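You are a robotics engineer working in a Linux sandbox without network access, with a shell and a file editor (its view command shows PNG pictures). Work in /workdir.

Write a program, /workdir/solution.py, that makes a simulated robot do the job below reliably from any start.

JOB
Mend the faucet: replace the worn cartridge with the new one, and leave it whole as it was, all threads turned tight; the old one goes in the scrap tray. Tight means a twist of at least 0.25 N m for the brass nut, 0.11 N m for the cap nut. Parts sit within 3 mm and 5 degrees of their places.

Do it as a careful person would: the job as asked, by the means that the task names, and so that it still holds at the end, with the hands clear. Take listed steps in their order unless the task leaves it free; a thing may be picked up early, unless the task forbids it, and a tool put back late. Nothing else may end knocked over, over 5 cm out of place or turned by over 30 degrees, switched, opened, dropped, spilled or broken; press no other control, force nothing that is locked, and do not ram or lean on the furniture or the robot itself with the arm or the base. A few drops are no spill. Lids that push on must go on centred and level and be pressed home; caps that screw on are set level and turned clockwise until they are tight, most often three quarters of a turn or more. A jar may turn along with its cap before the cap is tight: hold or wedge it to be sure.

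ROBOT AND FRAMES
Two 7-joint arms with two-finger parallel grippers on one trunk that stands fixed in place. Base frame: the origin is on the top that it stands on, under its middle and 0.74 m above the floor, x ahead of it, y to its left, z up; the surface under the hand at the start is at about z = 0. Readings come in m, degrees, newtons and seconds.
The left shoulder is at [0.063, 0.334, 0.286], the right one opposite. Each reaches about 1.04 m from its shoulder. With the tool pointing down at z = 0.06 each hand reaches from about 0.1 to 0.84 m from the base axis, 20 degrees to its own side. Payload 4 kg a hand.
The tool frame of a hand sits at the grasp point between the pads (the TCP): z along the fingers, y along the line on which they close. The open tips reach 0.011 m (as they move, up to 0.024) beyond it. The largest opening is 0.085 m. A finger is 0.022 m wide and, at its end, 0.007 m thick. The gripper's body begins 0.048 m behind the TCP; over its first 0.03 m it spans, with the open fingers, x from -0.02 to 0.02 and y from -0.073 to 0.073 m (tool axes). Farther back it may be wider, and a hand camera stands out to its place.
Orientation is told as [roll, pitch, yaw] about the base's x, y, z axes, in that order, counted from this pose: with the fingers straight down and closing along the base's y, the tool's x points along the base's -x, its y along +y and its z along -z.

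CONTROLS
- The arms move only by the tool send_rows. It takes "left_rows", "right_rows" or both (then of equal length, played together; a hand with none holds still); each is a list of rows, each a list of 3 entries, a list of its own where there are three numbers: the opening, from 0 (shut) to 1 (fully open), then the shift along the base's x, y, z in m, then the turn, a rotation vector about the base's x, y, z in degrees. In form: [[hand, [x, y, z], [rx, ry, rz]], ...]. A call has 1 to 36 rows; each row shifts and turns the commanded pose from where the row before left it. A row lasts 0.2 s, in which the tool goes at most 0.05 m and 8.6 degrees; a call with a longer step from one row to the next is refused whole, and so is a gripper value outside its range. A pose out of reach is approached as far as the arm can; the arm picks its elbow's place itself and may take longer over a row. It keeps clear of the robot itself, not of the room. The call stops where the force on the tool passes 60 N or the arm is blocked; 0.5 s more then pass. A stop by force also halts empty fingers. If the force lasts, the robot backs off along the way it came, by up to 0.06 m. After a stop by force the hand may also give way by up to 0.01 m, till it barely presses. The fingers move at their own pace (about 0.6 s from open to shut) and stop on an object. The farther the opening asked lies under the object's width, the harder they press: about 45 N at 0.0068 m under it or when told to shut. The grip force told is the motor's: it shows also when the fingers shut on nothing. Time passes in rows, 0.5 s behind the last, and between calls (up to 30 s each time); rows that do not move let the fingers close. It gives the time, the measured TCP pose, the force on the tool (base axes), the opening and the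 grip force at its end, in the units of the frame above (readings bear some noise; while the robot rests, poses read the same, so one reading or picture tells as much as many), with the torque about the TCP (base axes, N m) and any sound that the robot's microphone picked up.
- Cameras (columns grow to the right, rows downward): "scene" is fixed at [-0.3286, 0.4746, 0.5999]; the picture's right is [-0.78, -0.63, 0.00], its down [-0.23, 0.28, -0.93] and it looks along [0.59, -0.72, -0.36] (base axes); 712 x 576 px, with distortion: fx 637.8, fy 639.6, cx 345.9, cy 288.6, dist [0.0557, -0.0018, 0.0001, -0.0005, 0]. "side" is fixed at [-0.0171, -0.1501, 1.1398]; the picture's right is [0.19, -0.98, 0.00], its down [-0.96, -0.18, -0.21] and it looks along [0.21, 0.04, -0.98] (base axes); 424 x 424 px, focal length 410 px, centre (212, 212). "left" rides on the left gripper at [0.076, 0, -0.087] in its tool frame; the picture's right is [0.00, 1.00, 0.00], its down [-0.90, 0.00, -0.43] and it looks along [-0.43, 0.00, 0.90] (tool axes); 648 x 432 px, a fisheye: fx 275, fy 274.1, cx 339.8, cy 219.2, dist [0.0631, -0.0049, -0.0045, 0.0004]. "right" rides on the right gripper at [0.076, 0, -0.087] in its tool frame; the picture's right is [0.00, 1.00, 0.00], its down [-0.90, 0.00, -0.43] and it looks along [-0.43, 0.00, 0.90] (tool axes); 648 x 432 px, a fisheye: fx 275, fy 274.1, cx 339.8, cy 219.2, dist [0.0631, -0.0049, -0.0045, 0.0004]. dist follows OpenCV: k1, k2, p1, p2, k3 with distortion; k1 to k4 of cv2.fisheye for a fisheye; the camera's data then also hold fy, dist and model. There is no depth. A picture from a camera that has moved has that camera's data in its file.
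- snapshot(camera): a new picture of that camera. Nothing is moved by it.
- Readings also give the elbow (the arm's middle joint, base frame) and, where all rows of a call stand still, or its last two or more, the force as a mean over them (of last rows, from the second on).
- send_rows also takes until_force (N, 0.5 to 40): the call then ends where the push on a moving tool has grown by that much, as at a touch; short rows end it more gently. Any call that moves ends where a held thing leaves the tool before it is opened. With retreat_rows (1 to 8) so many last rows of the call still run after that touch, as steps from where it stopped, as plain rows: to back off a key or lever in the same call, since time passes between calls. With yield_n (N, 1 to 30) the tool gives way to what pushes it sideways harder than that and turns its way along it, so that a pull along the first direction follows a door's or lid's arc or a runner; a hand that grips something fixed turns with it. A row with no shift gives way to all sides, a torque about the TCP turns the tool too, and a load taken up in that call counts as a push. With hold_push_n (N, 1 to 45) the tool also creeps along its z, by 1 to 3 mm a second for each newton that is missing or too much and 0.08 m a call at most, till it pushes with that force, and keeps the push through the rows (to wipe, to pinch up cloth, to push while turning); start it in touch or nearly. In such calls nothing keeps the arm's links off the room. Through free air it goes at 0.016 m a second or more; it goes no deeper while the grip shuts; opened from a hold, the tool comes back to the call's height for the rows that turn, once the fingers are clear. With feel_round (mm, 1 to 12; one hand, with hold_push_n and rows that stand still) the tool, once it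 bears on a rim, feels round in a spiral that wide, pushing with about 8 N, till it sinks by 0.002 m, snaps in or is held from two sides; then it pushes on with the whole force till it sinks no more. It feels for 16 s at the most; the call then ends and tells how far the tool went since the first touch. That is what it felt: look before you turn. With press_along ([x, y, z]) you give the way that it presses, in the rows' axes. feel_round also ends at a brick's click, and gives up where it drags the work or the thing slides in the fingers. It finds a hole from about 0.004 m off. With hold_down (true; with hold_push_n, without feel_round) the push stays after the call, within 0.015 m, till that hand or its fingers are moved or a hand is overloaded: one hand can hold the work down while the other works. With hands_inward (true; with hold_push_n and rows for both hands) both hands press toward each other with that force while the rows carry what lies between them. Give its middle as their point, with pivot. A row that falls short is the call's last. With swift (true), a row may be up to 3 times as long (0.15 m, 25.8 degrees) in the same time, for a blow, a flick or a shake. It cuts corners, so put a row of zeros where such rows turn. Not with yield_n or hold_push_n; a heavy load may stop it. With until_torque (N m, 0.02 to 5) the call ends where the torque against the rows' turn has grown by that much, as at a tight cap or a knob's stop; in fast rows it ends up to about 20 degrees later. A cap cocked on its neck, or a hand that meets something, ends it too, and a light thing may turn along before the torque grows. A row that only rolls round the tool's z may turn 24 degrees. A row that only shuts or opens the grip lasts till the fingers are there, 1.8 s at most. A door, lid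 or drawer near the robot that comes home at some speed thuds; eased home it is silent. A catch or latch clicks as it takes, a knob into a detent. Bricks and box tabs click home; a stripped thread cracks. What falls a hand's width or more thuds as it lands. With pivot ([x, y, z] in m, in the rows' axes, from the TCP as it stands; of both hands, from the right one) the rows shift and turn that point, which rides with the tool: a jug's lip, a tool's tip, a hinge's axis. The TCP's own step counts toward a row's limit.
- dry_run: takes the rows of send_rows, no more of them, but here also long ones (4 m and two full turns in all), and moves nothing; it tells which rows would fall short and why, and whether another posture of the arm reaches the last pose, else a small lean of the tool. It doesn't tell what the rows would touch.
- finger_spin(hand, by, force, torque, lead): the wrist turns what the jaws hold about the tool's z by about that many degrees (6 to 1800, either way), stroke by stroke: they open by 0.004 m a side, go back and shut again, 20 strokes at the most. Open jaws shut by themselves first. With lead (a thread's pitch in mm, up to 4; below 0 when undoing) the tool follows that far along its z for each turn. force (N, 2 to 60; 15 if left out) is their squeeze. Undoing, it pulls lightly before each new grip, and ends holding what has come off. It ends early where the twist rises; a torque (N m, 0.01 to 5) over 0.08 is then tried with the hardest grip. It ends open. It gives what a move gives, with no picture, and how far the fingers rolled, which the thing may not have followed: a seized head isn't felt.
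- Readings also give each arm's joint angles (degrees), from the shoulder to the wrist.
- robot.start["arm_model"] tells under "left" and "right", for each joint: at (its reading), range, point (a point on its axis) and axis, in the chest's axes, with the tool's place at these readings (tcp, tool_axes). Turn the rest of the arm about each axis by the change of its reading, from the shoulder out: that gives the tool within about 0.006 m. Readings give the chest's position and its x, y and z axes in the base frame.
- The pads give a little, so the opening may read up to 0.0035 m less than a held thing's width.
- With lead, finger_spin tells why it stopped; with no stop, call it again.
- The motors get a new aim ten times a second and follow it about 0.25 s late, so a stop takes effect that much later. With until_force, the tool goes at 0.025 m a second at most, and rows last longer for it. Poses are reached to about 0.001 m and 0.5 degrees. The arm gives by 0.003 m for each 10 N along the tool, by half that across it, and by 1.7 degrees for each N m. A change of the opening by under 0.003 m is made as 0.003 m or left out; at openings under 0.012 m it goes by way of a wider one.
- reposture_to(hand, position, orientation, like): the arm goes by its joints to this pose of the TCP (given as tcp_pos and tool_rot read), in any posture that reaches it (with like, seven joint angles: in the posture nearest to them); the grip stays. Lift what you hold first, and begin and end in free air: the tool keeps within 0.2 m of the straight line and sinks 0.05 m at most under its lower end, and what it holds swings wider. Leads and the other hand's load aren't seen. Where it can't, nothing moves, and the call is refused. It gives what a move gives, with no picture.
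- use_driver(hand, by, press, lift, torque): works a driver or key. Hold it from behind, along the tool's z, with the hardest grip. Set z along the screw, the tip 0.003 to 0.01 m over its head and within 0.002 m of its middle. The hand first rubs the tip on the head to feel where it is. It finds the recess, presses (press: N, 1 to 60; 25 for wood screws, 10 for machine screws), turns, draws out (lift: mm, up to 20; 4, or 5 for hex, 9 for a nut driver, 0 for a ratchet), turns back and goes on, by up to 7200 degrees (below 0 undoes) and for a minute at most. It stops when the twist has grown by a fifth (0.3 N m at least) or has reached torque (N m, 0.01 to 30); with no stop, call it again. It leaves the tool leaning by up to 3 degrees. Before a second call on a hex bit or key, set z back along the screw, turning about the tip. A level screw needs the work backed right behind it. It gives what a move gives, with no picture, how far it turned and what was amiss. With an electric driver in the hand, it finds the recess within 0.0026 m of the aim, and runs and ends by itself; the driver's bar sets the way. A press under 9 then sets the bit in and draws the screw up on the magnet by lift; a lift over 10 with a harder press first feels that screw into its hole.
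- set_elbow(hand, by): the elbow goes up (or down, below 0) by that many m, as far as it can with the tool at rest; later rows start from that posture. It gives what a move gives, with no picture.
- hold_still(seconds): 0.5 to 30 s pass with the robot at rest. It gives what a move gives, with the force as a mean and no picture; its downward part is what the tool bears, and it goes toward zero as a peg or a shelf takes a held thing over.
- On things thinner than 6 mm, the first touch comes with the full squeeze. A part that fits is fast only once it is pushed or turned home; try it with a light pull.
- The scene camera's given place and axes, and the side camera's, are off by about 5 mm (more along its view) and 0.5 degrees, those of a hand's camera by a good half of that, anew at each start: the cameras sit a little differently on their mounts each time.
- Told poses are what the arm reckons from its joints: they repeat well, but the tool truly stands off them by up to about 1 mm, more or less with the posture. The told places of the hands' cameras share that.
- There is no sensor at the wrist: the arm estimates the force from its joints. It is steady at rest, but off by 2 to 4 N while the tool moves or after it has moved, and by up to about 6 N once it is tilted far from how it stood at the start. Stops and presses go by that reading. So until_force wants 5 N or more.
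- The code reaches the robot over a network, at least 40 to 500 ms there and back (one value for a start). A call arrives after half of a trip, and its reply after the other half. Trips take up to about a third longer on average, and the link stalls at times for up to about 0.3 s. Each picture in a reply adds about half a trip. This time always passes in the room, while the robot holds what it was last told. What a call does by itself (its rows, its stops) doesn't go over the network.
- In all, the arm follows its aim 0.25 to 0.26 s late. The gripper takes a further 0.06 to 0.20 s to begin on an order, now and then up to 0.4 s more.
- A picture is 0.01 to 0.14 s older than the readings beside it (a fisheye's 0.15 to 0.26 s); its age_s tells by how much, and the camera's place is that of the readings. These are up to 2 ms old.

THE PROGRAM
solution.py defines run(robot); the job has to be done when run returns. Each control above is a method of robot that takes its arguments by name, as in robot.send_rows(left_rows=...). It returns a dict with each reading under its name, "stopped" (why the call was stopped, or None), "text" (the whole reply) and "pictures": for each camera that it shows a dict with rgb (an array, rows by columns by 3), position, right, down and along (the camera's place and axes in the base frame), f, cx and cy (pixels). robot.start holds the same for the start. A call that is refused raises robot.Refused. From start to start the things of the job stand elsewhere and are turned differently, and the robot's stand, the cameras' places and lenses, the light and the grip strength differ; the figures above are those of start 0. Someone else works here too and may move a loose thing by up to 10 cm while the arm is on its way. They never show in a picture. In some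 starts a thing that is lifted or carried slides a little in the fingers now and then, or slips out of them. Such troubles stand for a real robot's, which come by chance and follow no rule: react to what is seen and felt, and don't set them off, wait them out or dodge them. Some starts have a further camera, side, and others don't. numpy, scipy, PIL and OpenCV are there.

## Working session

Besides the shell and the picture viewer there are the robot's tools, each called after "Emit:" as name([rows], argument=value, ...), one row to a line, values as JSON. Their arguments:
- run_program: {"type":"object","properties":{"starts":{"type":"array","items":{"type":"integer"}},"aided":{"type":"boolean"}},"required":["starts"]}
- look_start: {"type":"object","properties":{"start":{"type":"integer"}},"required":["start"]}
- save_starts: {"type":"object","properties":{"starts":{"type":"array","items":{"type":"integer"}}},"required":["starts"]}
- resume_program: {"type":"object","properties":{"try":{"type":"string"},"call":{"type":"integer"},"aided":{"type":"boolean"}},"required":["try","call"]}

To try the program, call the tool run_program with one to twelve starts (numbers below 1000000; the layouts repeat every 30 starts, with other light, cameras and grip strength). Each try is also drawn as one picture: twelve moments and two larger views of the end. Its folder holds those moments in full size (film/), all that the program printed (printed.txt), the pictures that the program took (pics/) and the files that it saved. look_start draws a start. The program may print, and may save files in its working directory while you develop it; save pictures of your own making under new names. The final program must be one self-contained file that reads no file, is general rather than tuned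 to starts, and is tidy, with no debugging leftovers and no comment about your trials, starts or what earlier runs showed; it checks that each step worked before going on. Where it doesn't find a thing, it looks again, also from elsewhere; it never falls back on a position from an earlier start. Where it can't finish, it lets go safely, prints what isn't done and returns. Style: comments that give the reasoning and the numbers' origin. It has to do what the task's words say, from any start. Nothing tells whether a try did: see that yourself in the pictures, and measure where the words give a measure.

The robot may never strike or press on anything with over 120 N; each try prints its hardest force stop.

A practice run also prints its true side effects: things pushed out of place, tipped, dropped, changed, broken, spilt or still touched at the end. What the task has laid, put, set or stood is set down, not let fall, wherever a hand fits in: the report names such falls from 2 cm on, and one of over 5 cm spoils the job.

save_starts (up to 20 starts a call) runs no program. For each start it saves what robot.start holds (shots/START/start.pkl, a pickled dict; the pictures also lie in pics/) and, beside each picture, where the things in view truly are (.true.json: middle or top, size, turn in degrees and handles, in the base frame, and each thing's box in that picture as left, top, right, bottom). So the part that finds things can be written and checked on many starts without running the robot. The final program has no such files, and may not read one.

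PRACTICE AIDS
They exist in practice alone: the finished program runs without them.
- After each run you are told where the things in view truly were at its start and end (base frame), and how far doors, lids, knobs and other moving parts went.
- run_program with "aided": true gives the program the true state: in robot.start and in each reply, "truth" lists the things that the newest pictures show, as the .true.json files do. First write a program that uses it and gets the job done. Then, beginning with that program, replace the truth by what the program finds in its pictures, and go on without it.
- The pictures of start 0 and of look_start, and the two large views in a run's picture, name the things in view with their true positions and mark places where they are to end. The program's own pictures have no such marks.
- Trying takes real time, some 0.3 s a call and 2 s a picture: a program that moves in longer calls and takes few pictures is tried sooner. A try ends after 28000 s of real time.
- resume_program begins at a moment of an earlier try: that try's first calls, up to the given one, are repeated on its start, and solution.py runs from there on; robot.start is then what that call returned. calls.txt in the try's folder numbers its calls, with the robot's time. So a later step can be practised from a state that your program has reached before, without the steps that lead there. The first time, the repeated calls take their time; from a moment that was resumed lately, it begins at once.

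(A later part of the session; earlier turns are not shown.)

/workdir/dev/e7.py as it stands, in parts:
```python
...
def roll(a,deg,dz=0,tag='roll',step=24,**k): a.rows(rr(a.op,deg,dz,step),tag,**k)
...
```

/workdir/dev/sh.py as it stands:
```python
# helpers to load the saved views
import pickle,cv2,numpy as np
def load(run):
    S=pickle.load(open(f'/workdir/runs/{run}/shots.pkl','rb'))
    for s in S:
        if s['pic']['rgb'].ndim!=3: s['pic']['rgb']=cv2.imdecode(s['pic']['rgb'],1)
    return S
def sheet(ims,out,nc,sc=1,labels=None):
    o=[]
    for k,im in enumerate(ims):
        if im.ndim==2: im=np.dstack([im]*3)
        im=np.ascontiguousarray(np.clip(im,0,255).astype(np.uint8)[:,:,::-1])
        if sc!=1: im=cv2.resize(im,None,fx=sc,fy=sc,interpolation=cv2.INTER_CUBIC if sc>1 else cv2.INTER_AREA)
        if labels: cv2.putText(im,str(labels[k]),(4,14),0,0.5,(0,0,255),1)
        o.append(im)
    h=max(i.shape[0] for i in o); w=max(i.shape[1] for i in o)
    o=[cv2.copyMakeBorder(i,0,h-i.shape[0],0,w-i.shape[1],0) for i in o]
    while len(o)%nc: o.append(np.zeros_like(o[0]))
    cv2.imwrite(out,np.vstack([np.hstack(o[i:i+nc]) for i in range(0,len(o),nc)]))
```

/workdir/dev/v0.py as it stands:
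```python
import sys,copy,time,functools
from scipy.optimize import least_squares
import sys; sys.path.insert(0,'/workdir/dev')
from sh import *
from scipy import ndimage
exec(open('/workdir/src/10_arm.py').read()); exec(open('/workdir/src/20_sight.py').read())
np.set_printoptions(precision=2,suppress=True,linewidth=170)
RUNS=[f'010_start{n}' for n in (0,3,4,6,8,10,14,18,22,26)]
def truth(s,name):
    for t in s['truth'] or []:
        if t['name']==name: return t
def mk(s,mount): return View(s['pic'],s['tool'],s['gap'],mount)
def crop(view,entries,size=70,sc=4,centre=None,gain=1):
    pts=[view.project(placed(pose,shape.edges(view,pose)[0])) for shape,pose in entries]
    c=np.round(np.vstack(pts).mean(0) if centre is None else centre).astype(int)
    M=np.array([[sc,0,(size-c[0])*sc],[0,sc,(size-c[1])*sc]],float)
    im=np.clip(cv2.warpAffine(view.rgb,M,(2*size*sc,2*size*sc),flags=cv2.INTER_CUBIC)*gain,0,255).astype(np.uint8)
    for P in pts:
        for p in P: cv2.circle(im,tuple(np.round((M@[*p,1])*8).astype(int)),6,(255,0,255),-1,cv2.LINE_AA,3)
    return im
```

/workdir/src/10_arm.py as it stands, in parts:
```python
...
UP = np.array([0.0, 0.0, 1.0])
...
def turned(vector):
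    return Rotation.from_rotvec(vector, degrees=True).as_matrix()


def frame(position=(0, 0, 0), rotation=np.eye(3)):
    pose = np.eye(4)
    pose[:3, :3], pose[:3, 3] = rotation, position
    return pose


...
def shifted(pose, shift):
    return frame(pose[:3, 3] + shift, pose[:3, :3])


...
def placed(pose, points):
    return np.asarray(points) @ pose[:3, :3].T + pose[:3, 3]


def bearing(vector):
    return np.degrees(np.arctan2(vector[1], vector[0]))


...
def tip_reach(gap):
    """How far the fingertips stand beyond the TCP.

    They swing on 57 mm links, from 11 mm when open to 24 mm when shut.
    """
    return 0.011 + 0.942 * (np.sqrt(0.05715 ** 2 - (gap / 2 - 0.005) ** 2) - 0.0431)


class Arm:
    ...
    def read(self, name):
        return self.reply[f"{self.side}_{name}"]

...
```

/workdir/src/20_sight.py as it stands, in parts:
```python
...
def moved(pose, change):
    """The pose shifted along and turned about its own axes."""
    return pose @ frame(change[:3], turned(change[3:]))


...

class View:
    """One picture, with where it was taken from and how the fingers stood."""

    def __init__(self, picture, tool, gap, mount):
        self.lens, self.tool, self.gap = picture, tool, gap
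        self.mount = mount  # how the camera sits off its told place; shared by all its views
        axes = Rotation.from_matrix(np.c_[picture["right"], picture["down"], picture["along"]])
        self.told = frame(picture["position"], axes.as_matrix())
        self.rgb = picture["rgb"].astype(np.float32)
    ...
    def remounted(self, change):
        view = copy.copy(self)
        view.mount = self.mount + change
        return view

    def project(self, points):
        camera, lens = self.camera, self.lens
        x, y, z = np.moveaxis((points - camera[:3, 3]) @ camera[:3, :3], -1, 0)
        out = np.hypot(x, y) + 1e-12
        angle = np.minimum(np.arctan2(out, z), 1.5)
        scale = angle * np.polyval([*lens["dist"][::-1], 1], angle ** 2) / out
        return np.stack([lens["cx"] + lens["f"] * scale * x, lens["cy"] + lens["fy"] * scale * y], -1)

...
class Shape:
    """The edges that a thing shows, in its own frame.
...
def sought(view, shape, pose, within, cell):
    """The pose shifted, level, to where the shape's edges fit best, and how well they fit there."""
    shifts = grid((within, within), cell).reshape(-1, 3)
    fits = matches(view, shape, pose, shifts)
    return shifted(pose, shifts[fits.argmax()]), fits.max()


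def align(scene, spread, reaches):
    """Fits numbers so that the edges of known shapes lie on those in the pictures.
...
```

View /workdir/tmp/a.png

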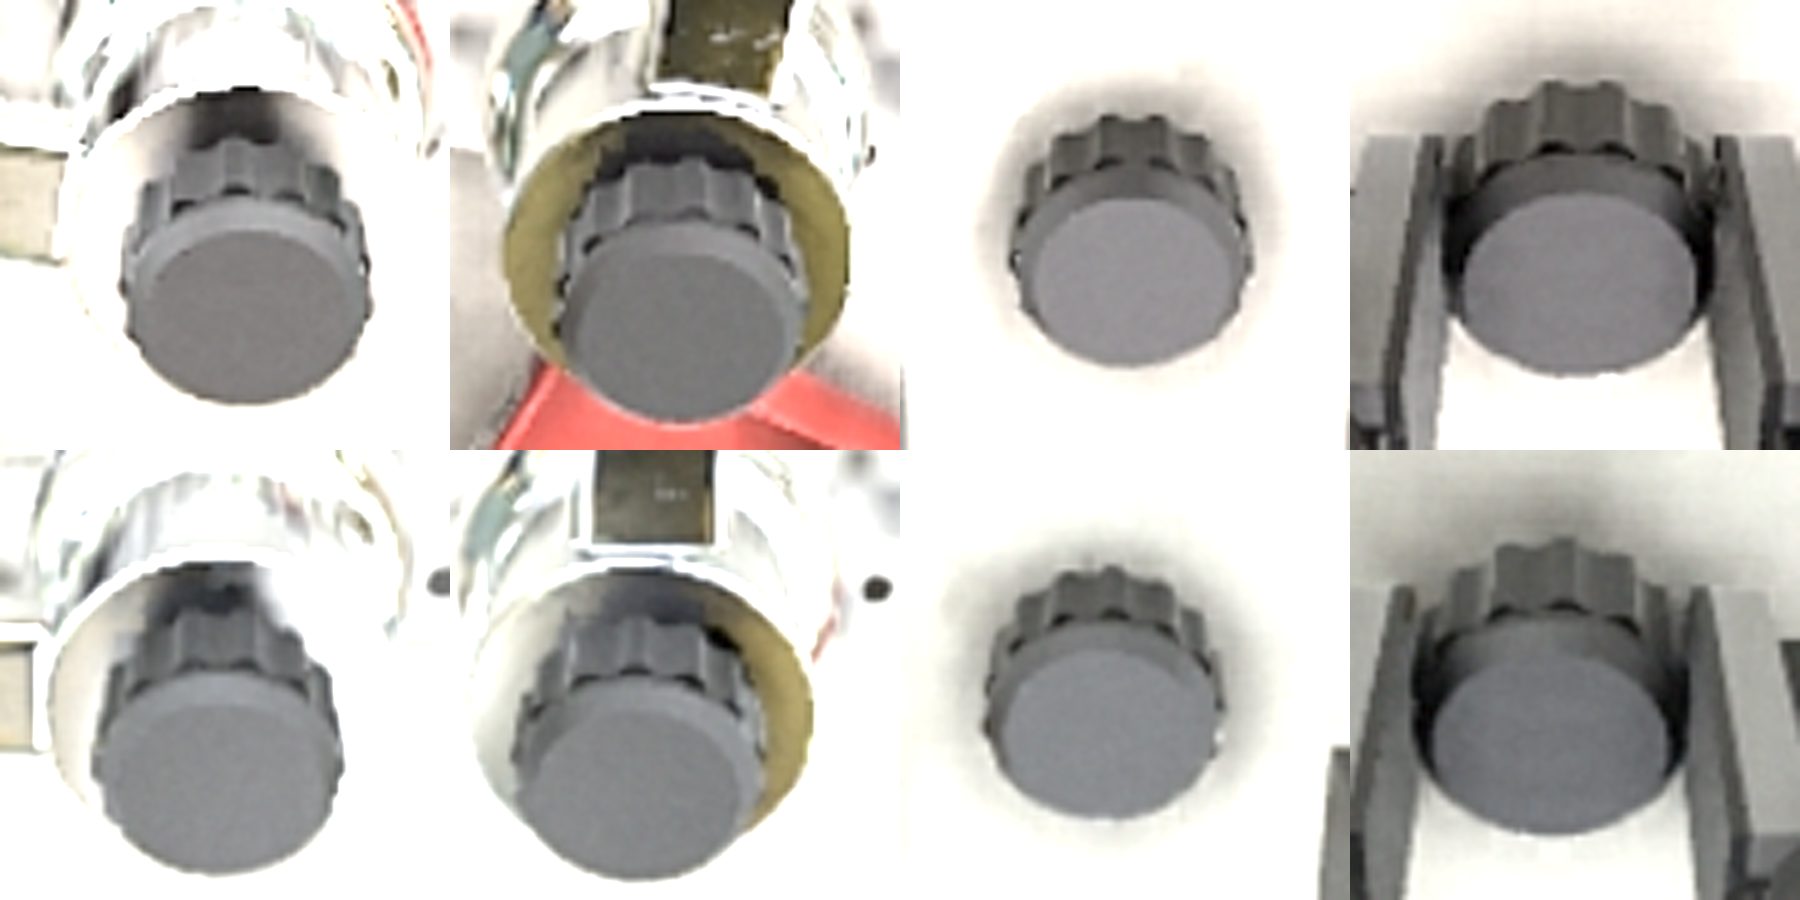

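```bash
cd /workdir; cat > dev/t_cal.py <<'E'
exec(open('/workdir/dev/v0.py').read())
SCREWS=np.array([[x,y,0.03] for x in (-0.055,0.135) for y in (-0.055,0.055)])
C=np.array([[-0.07,-0.07,0.03],[0.15,-0.07,0.03],[0.15,0.07,0.03],[-0.07,0.07,0.03]])
SLAB=Shape(drums=[(0.028,0.03,0.16),(0.021,0.16,0.204)],rings=[(0.004,0.03,x,y) for x,y,_ in SCREWS])
RIM=Shape(drums=SLAB.drums,lines=list(zip(C,np.roll(C,1,0))))
CAPS=Shape(drums=[(0.0105,0,0.015)],rings=[(0.0105,0.015),(0.0123,0.012)])
HUB=Shape(drums=[(0.0135,0.026,0.041)],rings=[(0.0197,0.026)])
def calibrate(views,slab,log=False):
    mount=views[0].mount
    marks=[]
    for v in views:
        a,fa=sought(v,SLAB,slab,0.014,0.001); b,fb=sought(v,CAPS,shifted(slab,0.189*UP),0.014,0.0007)
        marks.append(v.project(np.vstack([placed(a,SCREWS),placed(b,[[0,0,0.015]])])))
    spread=np.array([.003,.003,.005]+[.5]*3+[.01,.01,3])
    def f(n):
        P=placed(moved(slab,[n[6],n[7],0,0,0,n[8]]),np.vstack([SCREWS,[0,0,0.204]]))
        return np.r_[np.ravel([v.remounted(n[:6]).project(P)-m for v,m in zip(views,marks)]),n/spread]
    n=least_squares(f,np.zeros(9),x_scale=spread,loss='cauchy',f_scale=1.5).x
    mount+=n[:6]; slab=moved(slab,[n[6],n[7],0,0,0,n[8]])
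    def scene(n):
        P=moved(slab,[n[6],n[7],0,0,0,n[8]]); out=[]
        for v in views:
            v=v.remounted(n[:6])
            out+=[(v,SLAB,P),(v,CAPS,P@frame([n[9],n[10],0.189])),(v,HUB,P@frame([n[9],n[10],0.163]))]
        return out
    n,share=align(scene,[.003]*3+[.5]*3+[.003,.003,1]+[.001,.001],(3,2,1.5,1.5))
    mount+=n[:6]; slab=moved(slab,[n[6],n[7],0,0,0,n[8]])
    return slab,n[9:],np.reshape(share,(-1,3))
def ringfit(vps,R,z,drums=(),xy=(0,0),sz=0.002):
    sh=Shape(drums=drums,rings=[(R,z)])
    n,share=align(lambda n:[(v,sh,P@frame([*xy,n[1]])@np.diag([1+n[0]/R,1+n[0]/R,1,1])) for v,P in vps],[0.001,sz],(2,1.5,1.5))
    return np.array([(R+n[0])*1000,(z+n[1])*1000,np.mean(share)])
if __name__=='__main__':
  out={}; ims=[]
  for run in RUNS:
    S=load(run); t=truth(S[7],'cap nut'); mount=np.zeros(6); t0=time.time()
    views=[mk(S[i],mount) for i in range(6,12)]
    slab,rest,share=calibrate(views,frame([t['centre'][0]+0.004,t['centre'][1]-0.003,0],turned((t['yaw']+180.7)*UP)),run=='010_start4')
    ax=slab@frame([*rest,0])
    print(run[9:],mount[:3]*1000,mount[3:],'ax',(ax[:2,3]-t['centre'][:2])*1000,round(bearing(slab[:,0]),2),'off',rest[:2]*1000,share.mean(0),end=' ')
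    print(*[ringfit([(v,ax@frame([0,0,h])) for v in views],R,z,d)[:2] for R,z,d,h in ((0.0105,0.015,(),0.189),(0.0123,0.012,CAPS.drums,0.189),(0.0197,0.026,HUB.drums,0.163))])
    out[run]=(mount,ax)
    v=views[2]; g=v.gap/2; tip=tip_reach(v.gap)
    pts=np.array([[x,s*y,z] for s in (-1,1) for x in (-0.011,0.011) for y in (g,g+0.007) for z in (tip,tip-0.0375)])
    if len(ims)<12:
      for s in (0,1):
        uv=v.project(placed(v.tool,pts[s*8:s*8+8])); c=np.round(uv.mean(0)).astype(int); sc=4; size=55
        M=np.array([[sc,0,(size-c[0])*sc],[0,sc,(size-c[1])*sc]],float)
        im=np.clip(cv2.warpAffine(v.rgb,M,(2*size*sc,2*size*sc),flags=cv2.INTER_CUBIC)*1.5,0,255).astype(np.uint8)
        for p in uv: cv2.circle(im,tuple(np.round((M@[*p,1])*8).astype(int)),14,(255,0,255),-1,cv2.LINE_AA,3)
        ims.append(im)
  sheet(ims,'/workdir/tmp/a.png',4)
  pickle.dump(out,open('/workdir/tmp/cal.pkl','wb'))
E
python dev/t_cal.py
```

```text
0 [-1.98 -2.76 -0.12] [-0.    0.13 -0.01] ax [-0.14  0.56] 90.11 off [-0.31  0.97] [0.49 0.5  0.66] [10.57 14.73] [12.62 11.73] [19.58 26.16]
3 [ 0.9  -0.52  1.03] [-0.11  0.34 -0.08] ax [0.32 0.36] 89.91 off [0.07 0.15] [0.57 0.59 0.72] [10.61 14.9 ] [12.61 11.85] [19.54 26.13]
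4 [ 0.29 -3.89 -2.39] [-0.18  0.22  0.06] ax [ 0.07 -0.18] 90.58 off [-0.33  0.63] [0.43 0.49 0.67] [10.61 14.8 ] [12.62 11.68] [19.55 26.23]
6 [-1.06 -0.48  1.2 ] [-0.28  0.2  -0.  ] ax [ 0.16 -0.81] 90.01 off [0.31 0.34] [0.7  0.58 0.71] [10.63 14.87] [12.6  11.91] [19.39 26.07]
8 [ 0.06 -2.66  4.61] [-0.33  0.2  -0.  ] ax [0.21 0.69] 90.29 off [-0.11  0.6 ] [0.66 0.61 0.82] [10.58 14.81] [12.71 11.83] [19.59 25.94]
10 [-2.89  0.16 -0.84] [ 0.07 -0.36 -0.15] ax [-0.32 -0.14] 90.27 off [-0.06  0.93] [0.66 0.64 0.67] [10.57 14.97] [12.59 12.15] [19.35 26.3 ]
14 [-2.6   0.61  1.15] [-0.02  0.01 -0.06] ax [ 0.16 -0.12] 90.13 off [-0.66  0.86] [0.53 0.62 0.71] [10.56 14.92] [12.53 12.  ] [19.36 26.31]
18 [-1.93 -2.5  -3.68] [-0.04  0.02 -0.08] ax [ 0.59 -1.  ] 89.97 off [0.47 0.02] [0.61 0.47 0.71] [10.63 14.86] [12.77 11.63] [19.52 25.57]
22 [-0.16 -0.57 -7.42] [ 0.15  0.21 -0.06] ax [-0.29 -0.45] 90.06 off [ 0.51 -0.19] [0.51 0.51 0.61] [10.42 14.93] [12.46 11.99] [19.43 25.92]
26 [ 1.77 -0.86 -0.25] [-0.02  0.02 -0.09] ax [0.21 0.57] 90.58 off [-0.06  0.94] [0.45 0.53 0.62] [10.55 14.89] [12.63 11.85] [19.48 26.56]
```

View /workdir/tmp/a.png

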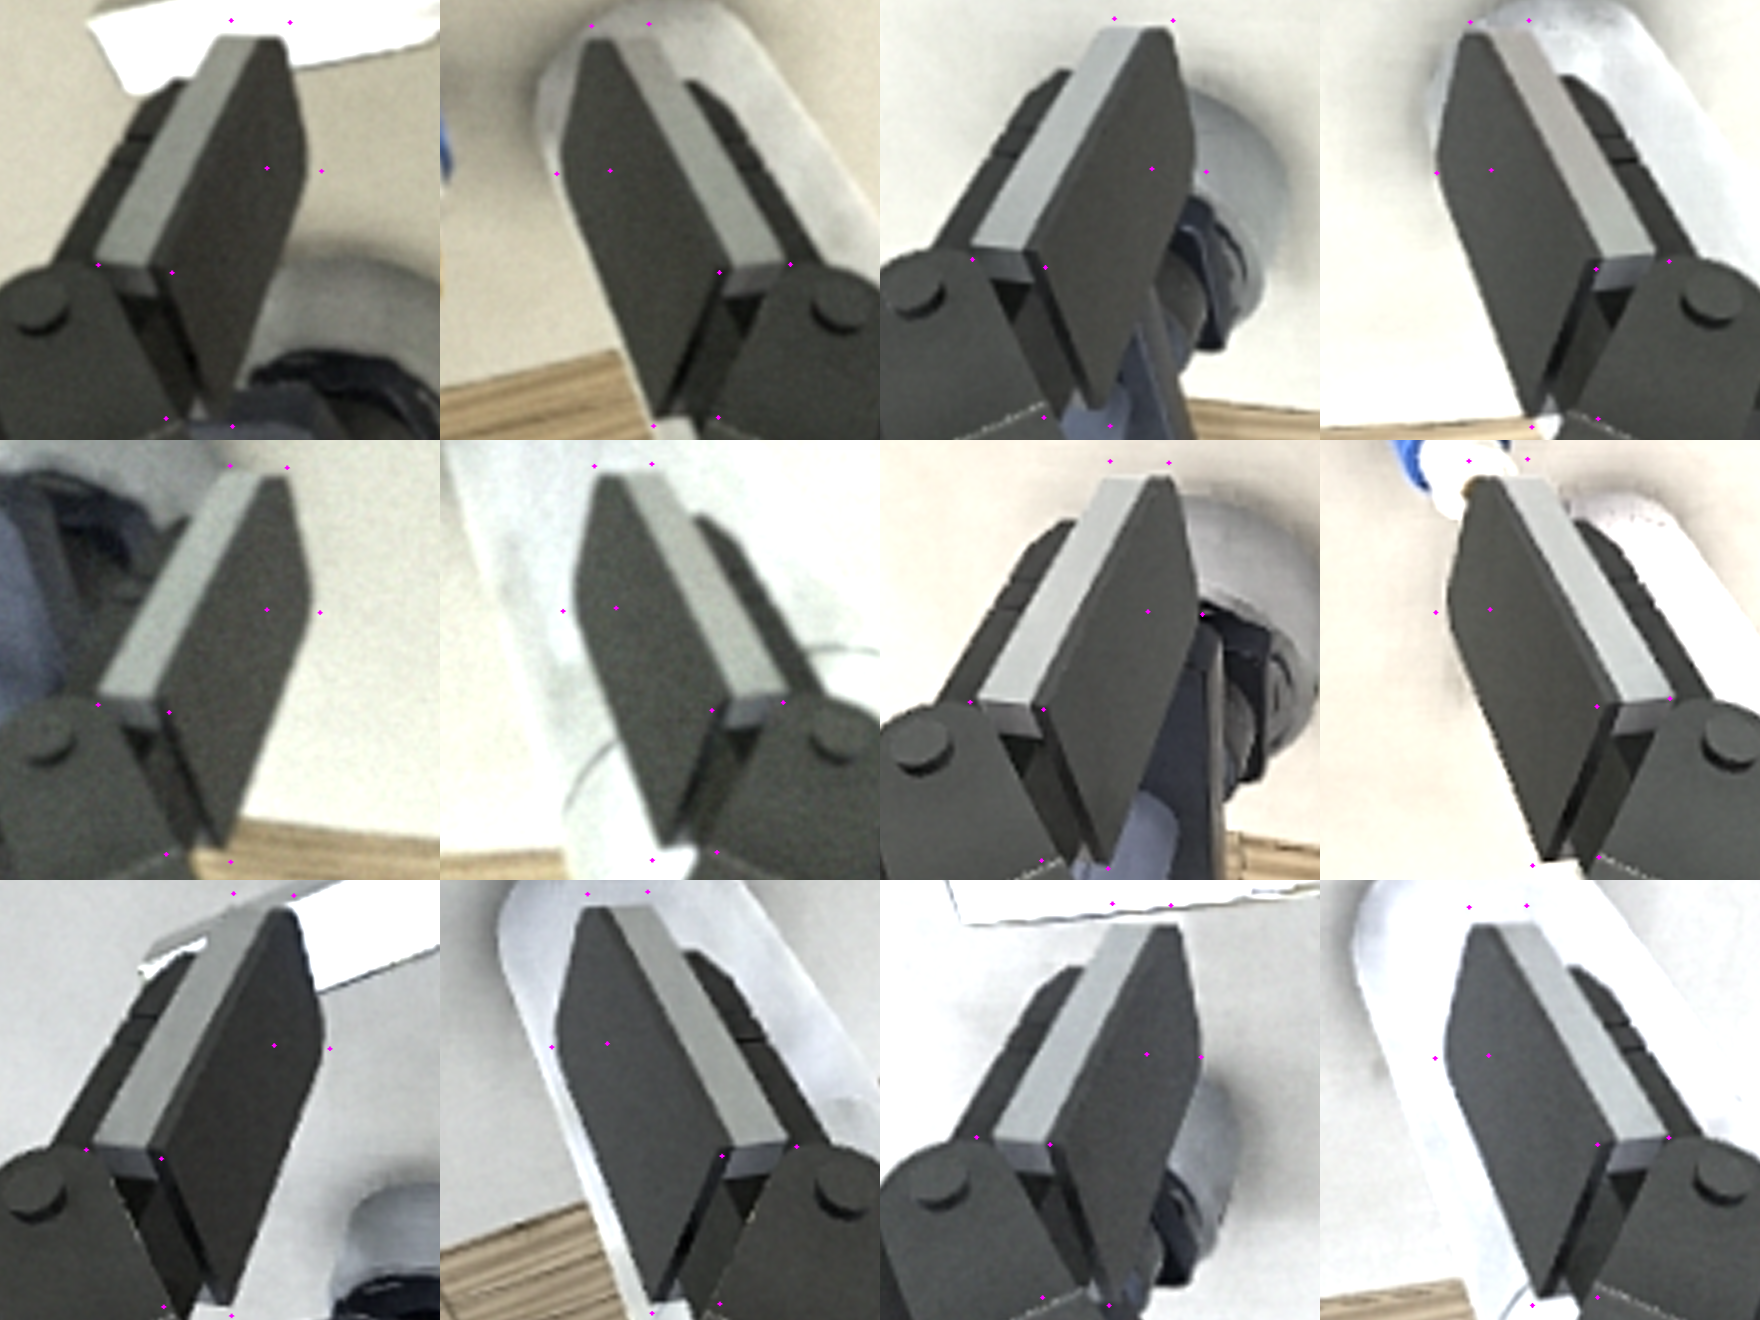

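```bash
cd /workdir; cat > dev/t_pad.py <<'E'
exec(open('/workdir/dev/v0.py').read())
CAL=pickle.load(open('/workdir/tmp/cal.pkl','rb'))
class Free(Shape):
    def edges(s,view,pose):
        old=view.shows; view.shows=lambda p:np.ones(len(p),bool)
        r=Shape.edges(s,view,pose); del view.shows; return r
def pad(gap,s):
    g=gap/2; tip=tip_reach(gap)-0.001
    return Free(lines=[([-0.0105,s*g,tip-0.003],[-0.0105,s*g,tip-0.034]),([0.009,s*g,tip],[-0.009,s*g,tip]),([0.011,s*(g+0.0013),tip-0.002],[0.011,s*(g+0.0013),tip-0.035]),
       ([0.011,s*(g+0.0075),tip-0.008],[0.011,s*(g+0.0075),tip-0.035]),([0.011,s*(g+0.0013),tip-0.0365],[0.011,s*(g+0.0075),tip-0.0365]),([0.011,s*(g+0.0003),tip],[0.011,s*(g+0.0075),tip])])
ims=[]
for run in RUNS:
    S=load(run); mount,ax=CAL[run]; res=[]
    for idx in ((6,7,8),(9,10,11),(12,),(15,),(20,),(23,)):
        vs=[mk(S[i],mount) for i in idx]
        n,share=align(lambda n:[(v,pad(v.gap,s),v.tool@frame([n[0],n[1]+s*n[3],n[2]])) for v in vs for s in (-1,1)],[.001,.001,.001,.0005],(4,3,2,1.5,1.5))
        res.append(n*1000)
    print(run[9:],*res)
E
python dev/t_pad.py
```

```text
0 [ 0.64 -0.2  -0.08 -0.16] [0.53 0.5  0.06 0.14] [ 0.44 -0.17 -0.42  0.08] [ 0.5   0.16 -0.08  0.06] [1.26 0.08 0.11 0.2 ] [ 1.12 -0.02 -0.13  0.14]
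3 [-0.23 -0.5   0.36 -0.31] [ 0.38  0.09  0.33 -0.35] [ 0.69 -0.57 -0.04 -0.15] [ 0.44  0.21 -0.01 -0.23] [ 1.65 -0.09  0.71 -0.13] [ 0.91 -0.46  0.52 -0.27]
4 [ 0.92 -0.17  0.41  0.2 ] [0.48 0.07 0.2  0.14] [ 1.07 -0.22  0.35  0.19] [ 0.76 -0.65  0.31  0.13] [1.13 0.52 0.39 0.22] [1.18 0.43 0.51 0.13]
6 [ 0.09 -0.02  0.6   0.1 ] [ 0.39  0.12 -0.32 -0.38] [ 0.89 -0.06 -0.    0.01] [ 0.49 -0.44 -0.11 -0.03] [ 0.7   0.37 -0.03 -0.41] [ 0.72  0.52 -0.06 -0.3 ]
8 [ 0.12  0.02  0.61 -0.23] [0.06 0.38 1.13 0.04] [ 0.8   0.1   0.02 -0.09] [ 0.99  0.73  0.07 -0.07] [ 0.98 -0.07  0.1  -0.25] [ 1.17  0.13  0.15 -0.26]
10 [ 0.11  0.56  0.69 -0.19] [ 0.18 -0.38  0.76 -0.07] [1.03 0.4  0.26 0.  ] [-0.7  -0.14 -0.19 -0.11] [ 0.55  0.01  0.1  -0.48] [ 0.68  0.75  0.41 -0.41]
14 [ 0.65 -0.34 -0.3  -0.37] [ 0.81 -0.63  0.24 -0.23] [ 0.6   0.22 -0.06  0.01] [ 0.6   0.06 -0.14  0.03] [ 0.65 -0.44  0.14 -0.3 ] [ 0.51  0.01  0.15 -0.28]
18 [ 0.64 -0.54  0.67  0.26] [ 0.11  0.21  0.28 -0.13] [ 0.35 -0.64 -0.07  0.25] [ 0.56 -0.11  0.   -0.04] [1.34 0.73 0.36 0.04] [0.96 0.78 0.07 0.01]
22 [-0.54  0.09  0.79 -0.6 ] [ 0.36 -0.63  0.98 -0.66] [ 0.64  0.53  0.61 -0.38] [ 0.81 -0.53  0.64 -0.23] [-0.21 -0.61  0.87 -0.74] [-0.18 -0.15  0.67 -0.68]
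26 [-0.03  0.17  0.44 -0.1 ] [0.62 0.68 0.41 0.21] [ 0.14  0.39 -0.11  0.05] [0.61 0.89 0.24 0.04] [ 0.49 -0.04  0.22  0.03] [0.97 0.36 0.73 0.02]
```

```bash
cd /workdir; python - <<'E'
exec(open('dev/v0.py').read())
for run in RUNS[:3]:
    S=load(run); M=[]
    for s in S[3:]:
        v=mk(s,np.zeros(6)); T=np.linalg.inv(v.tool)@v.told
        M.append(np.r_[T[:3,3]*1000,Rotation.from_matrix(T[:3,:3]).as_euler('xyz',degrees=True)])
    M=np.array(M); print(M.mean(0),M.std(0)); 
print(M[:14])
for i in (7,8,9): print(S[i]['pic']['position'],S[i]['pic']['right'].tolist(),S[i]['pic']['age_s'])
# palm edge across pictures
S=load(RUNS[3])
for i in range(6,24):
    g=S[i]['pic']['rgb'].astype(float).mean(-1)
    row=g[392:394,270:300].mean(0); d=np.diff(row); k=np.argmin(d); c=(np.arange(k-2,k+3)*d[k-2:k+3]).sum()/d[k-2:k+3].sum() if 2<=k<26 else 0
    print(i,'%.2f'%c,end=' | ')
E
```

```text
[ 76.51  -0.03 -87.08 -25.46  -0.02  89.96] [0.35 0.35 0.19 0.06 0.06 0.04]
[ 76.32  -0.02 -87.2  -25.48  -0.    89.94] [0.54 0.57 0.22 0.05 0.06 0.08]
[ 76.41   0.12 -87.08 -25.48  -0.    90.07] [0.34 0.42 0.16 0.04 0.04 0.04]
[[ 76.7    0.21 -87.   -25.46  -0.01  90.07]
 [ 76.9    0.67 -87.3  -25.46  -0.05  90.11]
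 [ 76.8    0.17 -87.1  -25.41  -0.02  90.09]
 [ 76.47  -0.58 -86.93 -25.39   0.07  90.07]
 [ 76.07  -0.34 -86.94 -25.54  -0.02  90.01]
 [ 76.5    0.15 -87.17 -25.42  -0.    90.09]
 [ 76.07   0.47 -86.97 -25.5   -0.02  90.14]
 [ 76.    -0.07 -87.07 -25.51  -0.    90.16]
 [ 75.86   0.12 -87.1  -25.48  -0.02  89.98]
 [ 76.32  -0.32 -87.   -25.48   0.01  90.03]
 [ 76.03  -0.09 -87.17 -25.49  -0.04  90.03]
 [ 75.82  -0.46 -87.2  -25.49  -0.06  90.05]
 [ 76.01  -0.74 -87.1  -25.47   0.02  90.06]
 [ 76.1    0.63 -86.63 -25.54   0.01  90.05]]
[ 0.18 -0.28  0.32] [-0.9984, -0.0575, 0.0032] 0.165
[ 0.25 -0.2   0.32] [0.0526, -0.9987, 0.0] 0.16
[ 0.17 -0.13  0.32] [0.9985, 0.055, 0.0032] 0.161
6 11.81 | 7 11.85 | 8 11.88 | 9 11.83 | 10 3.12 | 11 11.80 | 12 1.59 | 13 0.00 | 14 0.00 | 15 17.40 | 16 11.80 | 17 18.08 | 18 20.73 | 19 11.79 | 20 11.78 | 21 11.71 | 22 11.84 | 23 11.71 | 
```

```bash
cd /workdir; python - <<'E'
exec(open('dev/v0.py').read())
for run in RUNS[:5]:
    S=load(run); s=S[0]; T0=np.linalg.inv(s['tool'])@mk(s,np.zeros(6)).told
    print(run,T0[:3,3]*1000,Rotation.from_matrix(T0[:3,:3]).as_euler('xyz',degrees=True))
    A=np.array([S[i]['tool'][:3,3] for i in range(6,12)])*1000; B=np.array([(mk(S[i],np.zeros(6)).told@np.linalg.inv(T0))[:3,3] for i in range(6,12)])*1000
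    m=A[:,:2].mean(0)
    print('  reply',*(A[:,:2]-m),A[:,2]); print('  snap ',*(B[:,:2]-m),B[:,2])
E
head -c 1500 runs/010_start0/calls.txt
```

```text
010_start0 [ 76.     0.55 -87.1 ] [-25.49   0.04  89.96]
  reply [-0.12  0.22] [-0.12 -0.38] [-0.22 -0.08] [-0.02  0.12] [0.48 0.02] [-0.02  0.12] [330.2 235.7 235.2 234.7 234.9 330.7]
  snap  [ 0.26 -0.22] [ 0.81 -0.21] [0.56 0.98] [-0.14  1.06] [ 0.42 -0.06] [0.02 0.74] [329.93 235.58 235.23 234.96 235.2  330.61]
010_start3 [ 75.8   0.6 -87.2] [-25.49   0.03  89.94]
  reply [-0.43 -0.25] [ 0.27 -0.55] [ 0.07 -0.45] [-0.03  0.45] [0.07 0.55] [0.07 0.25] [329.  234.7 234.2 234.4 234.5 329.5]
  snap  [1.11 0.16] [ 1.07 -0.19] [1.15 0.87] [0.01 1.29] [0.02 0.15] [-0.17  0.88] [329.04 234.48 234.15 234.43 234.45 329.53]
010_start4 [ 76.35  -0.27 -86.97] [-25.54   0.01  90.05]
  reply [-0.18 -0.32] [ 0.22 -0.12] [ 0.02 -0.02] [ 0.22 -0.02] [ 0.02 -0.02] [-0.28  0.48] [329.7 235.2 234.7 234.9 234.8 329.8]
  snap  [ 0.17 -0.55] [0.26 0.18] [ 0.36 -0.35] [ 0.8  -0.21] [0.33 0.03] [0.24 0.22] [329.48 235.17 234.75 234.85 234.87 329.87]
010_start6 [ 76.15  -0.5  -87.07] [-25.5    0.07  90.16]
  reply [-0.03 -0.18] [ 0.17 -0.08] [-0.03  0.12] [-0.13  0.22] [-0.13  0.22] [ 0.17 -0.28] [330.2 234.8 234.7 234.5 234.4 330. ]
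  snap  [-0.05 -0.77] [ 0.02 -0.9 ] [ 0.6  -0.85] [ 0.68 -0.31] [-0.43  0.17] [ 0.63 -0.27] [330.06 234.93 234.98 234.76 234.79 329.93]
010_start8 [ 76.3   0.7 -87.2] [-25.52  -0.01  90.04]
  reply [-0.53  0.35] [-0.53 -0.35] [ 0.67 -0.25] [0.17 0.15] [0.37 0.25] [-0.13 -0.15] [330.  235.6 235.3 235.6 235.3 330.5]
  snap  [0.54 0.87] [ 0.37 -0.28] [1.23 0.64] [-0.17  1.16] [0.04 0.24] [-0.76  0.56] [330.09 235.63 234.96 235.15 235.03 330.15]
1 7.8 s reposture_to
2 7.8 s snapshot
3 16.6 s reposture_to
4 16.6 s snapshot
5 19.1 s send_rows
6 19.2 s snapshot
7 21.9 s send_rows
8 22.0 s snapshot
9 25.1 s send_rows
10 25.2 s snapshot
11 26.7 s send_rows
12 26.8 s snapshot
13 29.2 s send_rows
14 29.3 s snapshot
15 31.8 s send_rows
16 31.9 s snapshot
17 34.2 s send_rows
18 34.4 s snapshot
19 37.2 s send_rows
20 37.3 s snapshot
21 43.6 s send_rows
22 43.6 s snapshot
23 44.9 s send_rows
24 45.9 s send_rows
25 51.3 s send_rows
26 52.7 s send_rows
27 58.0 s send_rows
28 59.2 s send_rows
29 64.8 s send_rows
30 66.4 s send_rows
31 72.0 s send_rows
32 73.2 s send_rows
33 78.7 s send_rows
34 79.7 s send_rows
35 85.2 s send_rows
36 86.2 s send_rows
37 91.9 s send_rows
38 92.7 s send_rows
39 94.7 s send_rows
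40 95.7 s send_rows
41 95.8 s snapshot
42 99.4 s send_rows
43 99.5 s snapshot
44 101.5 s send_rows
45 102.5 s send_rows
46 103.7 s send_rows
47 103.8 s snapshot
48 105.7 s send_rows
49 110.1 s send_rows
50 110.2 s snapshot
51 111.6 s send_rows
52 112.8 s send_rows
53 114.8 s send_rows
54 116.0 s send_rows
55 116.1 s snapshot
56 119.9 s send_rows
57 120.0 s snapshot
58 122.0 s send_rows
59 123.4 s send_rows
60 124.6 s send_rows
61 124.7 s snapshot
62 126.6 s send_rows
63 129.4 s send_rows
64 129.5 s snapshot
65 131.3 s send_rows
66 132.5 s send_rows
67 134.5 s send_rows
68 136.1 s send_rows
69 136.2 s snapshot
70 140.2 s send_rows
71 140.3 s snapshot
72 142.4 s send_rows
73 143.4 s send_rows
74 144.8 s send_rows
75 144.9 s snap
```

```bash
cd /workdir; cat > dev/t_noise.py <<'E'
src=open('/workdir/dev/t_cal.py').read().split("if __name__")[0]; exec(src)
CAPS.rings=[(0.0106,0.0149),(0.0126,0.0119)]; HUB.rings=[(0.0195,0.026)]
T0=frame([0.0763,0,-0.0871],Rotation.from_euler('xyz',[-25.5,0,90],degrees=True).as_matrix())
for w in (0,0.5,1):
  allr=[]
  for run in RUNS:
    S=load(run); t=truth(S[7],'cap nut'); mount=np.zeros(6)
    views=[mk(S[i],mount) for i in range(6,12)]
    for v in views: v.told=shifted(v.told,w*((v.tool@T0)[:3,3]-v.told[:3,3]))
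    slab,rest,share=calibrate(views,frame([t['centre'][0]+0.004,t['centre'][1]-0.003,0],turned((t['yaw']+180.7)*UP)))
    ax=slab@frame([*rest,0])
    for v in views[1:5]:
        n,_=align(lambda n:[(v,CAPS,shifted(ax,[n[0],n[1],0.189])),(v,HUB,shifted(ax,[n[0],n[1],0.163]))],[.002,.002],(2,1.5,1.5))
        m,_=align(lambda n:[(v,SLAB,shifted(slab,[n[0],n[1],0]))],[.002,.002],(2,1.5,1.5))
        allr.append(np.r_[n,m]*1000)
  allr=np.array(allr); print(w,'rms cap xy, slab xy',np.sqrt((allr**2).mean(0)),'corr',np.corrcoef(allr[:,:2].ravel(),allr[:,2:].ravel())[0,1].round(2))
E
python dev/t_noise.py
```

```text
0 rms cap xy, slab xy [0.17 0.18 0.29 0.31] corr 0.37
0.5 rms cap xy, slab xy [0.15 0.15 0.35 0.32] corr 0.3
1 rms cap xy, slab xy [0.2  0.15 0.37 0.34] corr 0.12
```

```bash
cd /workdir; python - <<'E'
s=open('src/20_sight.py').read()
a=s.index('class View:'); b=s.index('    def project(self')
s=s[:a]+'''def told_place(picture):
    axes = Rotation.from_matrix(np.c_[picture["right"], picture["down"], picture["along"]])
    return frame(picture["position"], axes.as_matrix())


class View:
    """One picture, with the tool's pose and the gap between the fingers as they were."""

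    def __init__(self, picture, tool, gap, mount):
        self.lens, self.tool, self.gap = picture, tool, gap
        self.mount = mount  # the camera's pose in the tool's frame; all its views share it
        self.rgb = picture["rgb"].astype(np.float32)
        # On a root scale an edge between two blacks counts as much as one between two greys.
        self.tones = np.sqrt(cv2.GaussianBlur(self.rgb, (0, 0), 0.6) + 8)

    @property
    def camera(self):
        return self.tool @ self.mount

    def remounted(self, change):
        view = copy.copy(self)
        view.mount = moved(self.mount, change)
        return view

'''+s[b:]
open('src/20_sight.py','w').write(s)
s=open('dev/v0.py').read()
s=s.replace("def mk(s,mount): return View(s['pic'],s['tool'],s['gap'],mount)","""T0=frame([0.0763,0,-0.0871],Rotation.from_euler('xyz',[-25.5,0,90],degrees=True).as_matrix())
def mk(s,mount=T0): return View(s['pic'],shifted(s['tool'],0.5*(s['pic']['position']-(s['tool']@T0)[:3,3])),s['gap'],mount)""")
open('dev/v0.py','w').write(s)
s=open('dev/t_cal.py').read()
s=s.replace("mount+=n[:6]","mount[:]=moved(mount,n[:6])").replace("mount=np.zeros(6)","mount=T0.copy()").replace("mount[:3]*1000,mount[3:]","(mount-T0)[:3,3]*1000,Rotation.from_matrix(T0[:3,:3].T@mount[:3,:3]).as_rotvec(degrees=True)")
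s=s.replace("(0.0105,0.015),(0.0123,0.012)]","(0.0106,0.0149),(0.0126,0.0119)]").replace("rings=[(0.0197,0.026)]","rings=[(0.0195,0.026)]")
open('dev/t_cal.py','w').write(s)
s=open('dev/t_pad.py').read()
open('dev/t_pad.py','w').write(s)
E
python dev/t_cal.py; python dev/t_pad.py
```

```text
0 [ 2.75 -2.18  1.03] [-0.1   0.21  0.05] ax [-0.37  0.23] 90.17 off [0.21 0.76] [0.48 0.55 0.67] [10.56 14.84] [12.67 11.81] [19.56 26.28]
3 [0.22 1.06 0.89] [-0.12  0.29 -0.12] ax [0.13 0.12] 89.89 off [-0.22 -0.49] [0.62 0.67 0.75] [10.57 14.85] [12.65 11.87] [19.47 26.04]
4 [ 4.81  0.08 -1.38] [-0.11  0.22  0.11] ax [-0.08 -0.06] 90.74 off [-0.15  0.43] [0.43 0.56 0.64] [10.64 14.81] [12.67 11.83] [19.55 26.29]
6 [ 0.34 -1.17  0.57] [-0.27  0.2   0.01] ax [-0.07 -0.69] 90.06 off [-0.03  0.15] [0.7  0.65 0.8 ] [10.62 14.84] [12.67 11.93] [19.47 26.12]
8 [-0.08 -0.08  5.47] [-0.17  0.21 -0.03] ax [0.13 0.38] 90.14 off [ 0.09 -0.  ] [0.64 0.69 0.84] [10.57 14.84] [12.64 11.89] [19.49 26.01]
10 [ 0.82 -3.05 -1.66] [ 0.07 -0.3  -0.13] ax [-0.12 -0.13] 90.35 off [-0.05  0.58] [0.65 0.69 0.78] [10.59 14.79] [12.66 11.95] [19.47 26.05]
14 [-0.26 -3.08  0.27] [-0.12  0.11  0.01] ax [ 0.19 -0.26] 90.13 off [-0.65  0.57] [0.54 0.65 0.77] [10.63 14.85] [12.63 11.9 ] [19.46 26.1 ]
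18 [ 3.33 -2.02 -2.36] [ 0.07  0.06 -0.09] ax [ 0.14 -0.76] 89.81 off [ 0.14 -0.2 ] [0.6  0.57 0.77] [10.55 15.02] [12.7  11.88] [19.44 25.89]
22 [ 4.46  0.28 -5.91] [-0.04  0.12 -0.11] ax [-0.11 -0.39] 90.1 off [0.42 0.02] [0.54 0.56 0.65] [10.54 15.04] [12.59 11.84] [19.43 25.99]
26 [ 1.83  1.32 -0.14] [-0.25  0.19  0.1 ] ax [0.12 0.34] 90.82 off [-0.07  0.9 ] [0.45 0.56 0.65] [10.56 14.88] [12.7  11.89] [19.49 26.18]
0 [ 1.14 -0.16 -0.24 -0.07] [ 1.21 -0.19 -0.54 -0.12] [ 0.74 -0.14 -0.2   0.14] [ 0.64 -0.13 -0.09  0.15] [ 0.85 -0.14 -0.08  0.13] [ 0.87 -0.17 -0.02  0.06]
3 [ 1.35 -0.15 -0.2  -0.55] [ 1.37 -0.14 -0.24 -0.56] [ 0.91 -0.15  0.12 -0.1 ] [ 0.81 -0.11  0.09 -0.16] [ 0.94 -0.12  0.17 -0.26] [ 0.88 -0.15  0.22 -0.2 ]
4 [ 1.32 -0.11 -0.05  0.3 ] [ 1.55 -0.13 -0.73  0.15] [ 0.92 -0.14 -0.06  0.33] [ 0.82 -0.1   0.11  0.27] [ 1.1  -0.14  0.04  0.34] [ 1.1  -0.17 -0.04  0.27]
6 [-0.7   0.01  0.68  0.4 ] [-0.63 -0.02  0.57  0.34] [ 0.52 -0.08 -0.12  0.03] [ 0.87 -0.05 -0.07  0.09] [ 0.32 -0.03  0.03 -0.09] [ 0.41 -0.02 -0.1   0.02]
8 [ 1.24  0.2  -0.3  -0.75] [ 1.3   0.21 -0.28 -0.78] [ 0.88  0.17 -0.   -0.1 ] [ 0.83  0.14 -0.06 -0.1 ] [ 0.82  0.18  0.18 -0.36] [ 0.77  0.2   0.07 -0.37]
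10 [ 1.75 -0.05 -0.87 -0.51] [ 1.76 -0.04 -0.88 -0.52] [ 0.94 -0.03  0.07  0.03] [ 0.94 -0.03  0.19 -0.09] [ 1.02  0.01  0.07 -0.16] [ 0.96 -0.05  0.13 -0.2 ]
14 [ 1.39 -0.54 -0.81 -0.27] [-0.56 -0.4   0.96  0.41] [ 0.66 -0.53 -0.09  0.18] [ 0.72 -0.5  -0.12  0.11] [ 0.88 -0.49 -0.03 -0.15] [ 0.8  -0.51 -0.1   0.02]
18 [ 1.5  -0.1  -0.53 -0.49] [ 1.53 -0.12 -0.52 -0.51] [ 0.9  -0.18  0.1   0.01] [ 0.84 -0.18  0.22 -0.03] [ 0.88 -0.11  0.04 -0.07] [ 0.88 -0.12 -0.02 -0.07]
22 [ 1.27  0.05 -0.13 -0.4 ] [ 1.32  0.05 -0.08 -0.44] [ 0.96 -0.02  0.31 -0.08] [ 0.84 -0.    0.29  0.01] [ 0.78  0.1   0.3  -0.22] [ 0.86  0.06  0.26 -0.16]
26 [ 1.06  0.02 -0.42 -0.04] [0.9  0.03 0.07 0.07] [ 0.67 -0.04 -0.09  0.22] [0.57 0.01 0.13 0.12] [ 0.77  0.05 -0.15  0.05] [ 0.64 -0.01 -0.04  0.05]
```

```bash
cd /workdir; cat > dev/t_geo.py <<'E'
exec(open('/workdir/dev/v0.py').read())
CAL=pickle.load(open('/workdir/tmp/cal.pkl','rb'))
SH={'cap nut':Shape([(0.0106,0,0.0149),(0.0126,0,0.0119)],[(0.0106,0.0149),(0.0126,0.0119),(0.013,0)]),
 'faucet lever':Shape([(0.0195,0,0.026)],[(0.0195,0.026),(0.0055,0.026),(0.0195,0)],[([0.02,s*0.009,0.024],[0.095,s*0.009,0.024]) for s in (-1,1)]+[([0.095,-0.009,0.024],[0.095,0.009,0.024])]),
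 'trim dome':Shape([(0.027,0,0.018)],[(0.027,0),(0.014,0.032)]),
 'brass nut':Shape([(0.0235,0,0.018)],[(0.0235,0.018),(0.013,0.018),(0.0235,0)]),
 'new cartridge':Shape([(0.0175,0,0.045),(0.0125,0.045,0.062),(0.0045,0.062,0.09),(0.003,0.09,0.1)],[(0.0175,0),(0.0175,0.045),(0.0125,0.045),(0.0125,0.062),(0.003,0.1)],flanks=True)}
SH['worn cartridge']=SH['new cartridge']
def true_pose(s,name):
    t=truth(s,name); c=np.array(t['centre'])
    if name=='faucet lever':
        R=turned((t['yaw']+180)*UP)@turned([0,t['tilt'],0]); return frame(c-R@[0.0375,0,0.013],R)
    return frame([c[0],c[1],t['foot_top_z'][0]])
if __name__=='__main__':
  run='010_start6'; S=load(run); mount,ax=CAL[run]; ims=[]
  for i in (19,49,50,23,43,44,27,39,33,34,31,29):
    s=S[i]; v=mk(s,mount); ims.append(crop(v,[(SH[s['part']],true_pose(s,s['part']))],size=78 if 'cartridge' not in s['part'] else 104,sc=3 if 'cartridge' not in s['part'] else 2))
  sheet(ims,'/workdir/tmp/a.png',4)
E
python dev/t_geo.py
```

```text
(no output)
```

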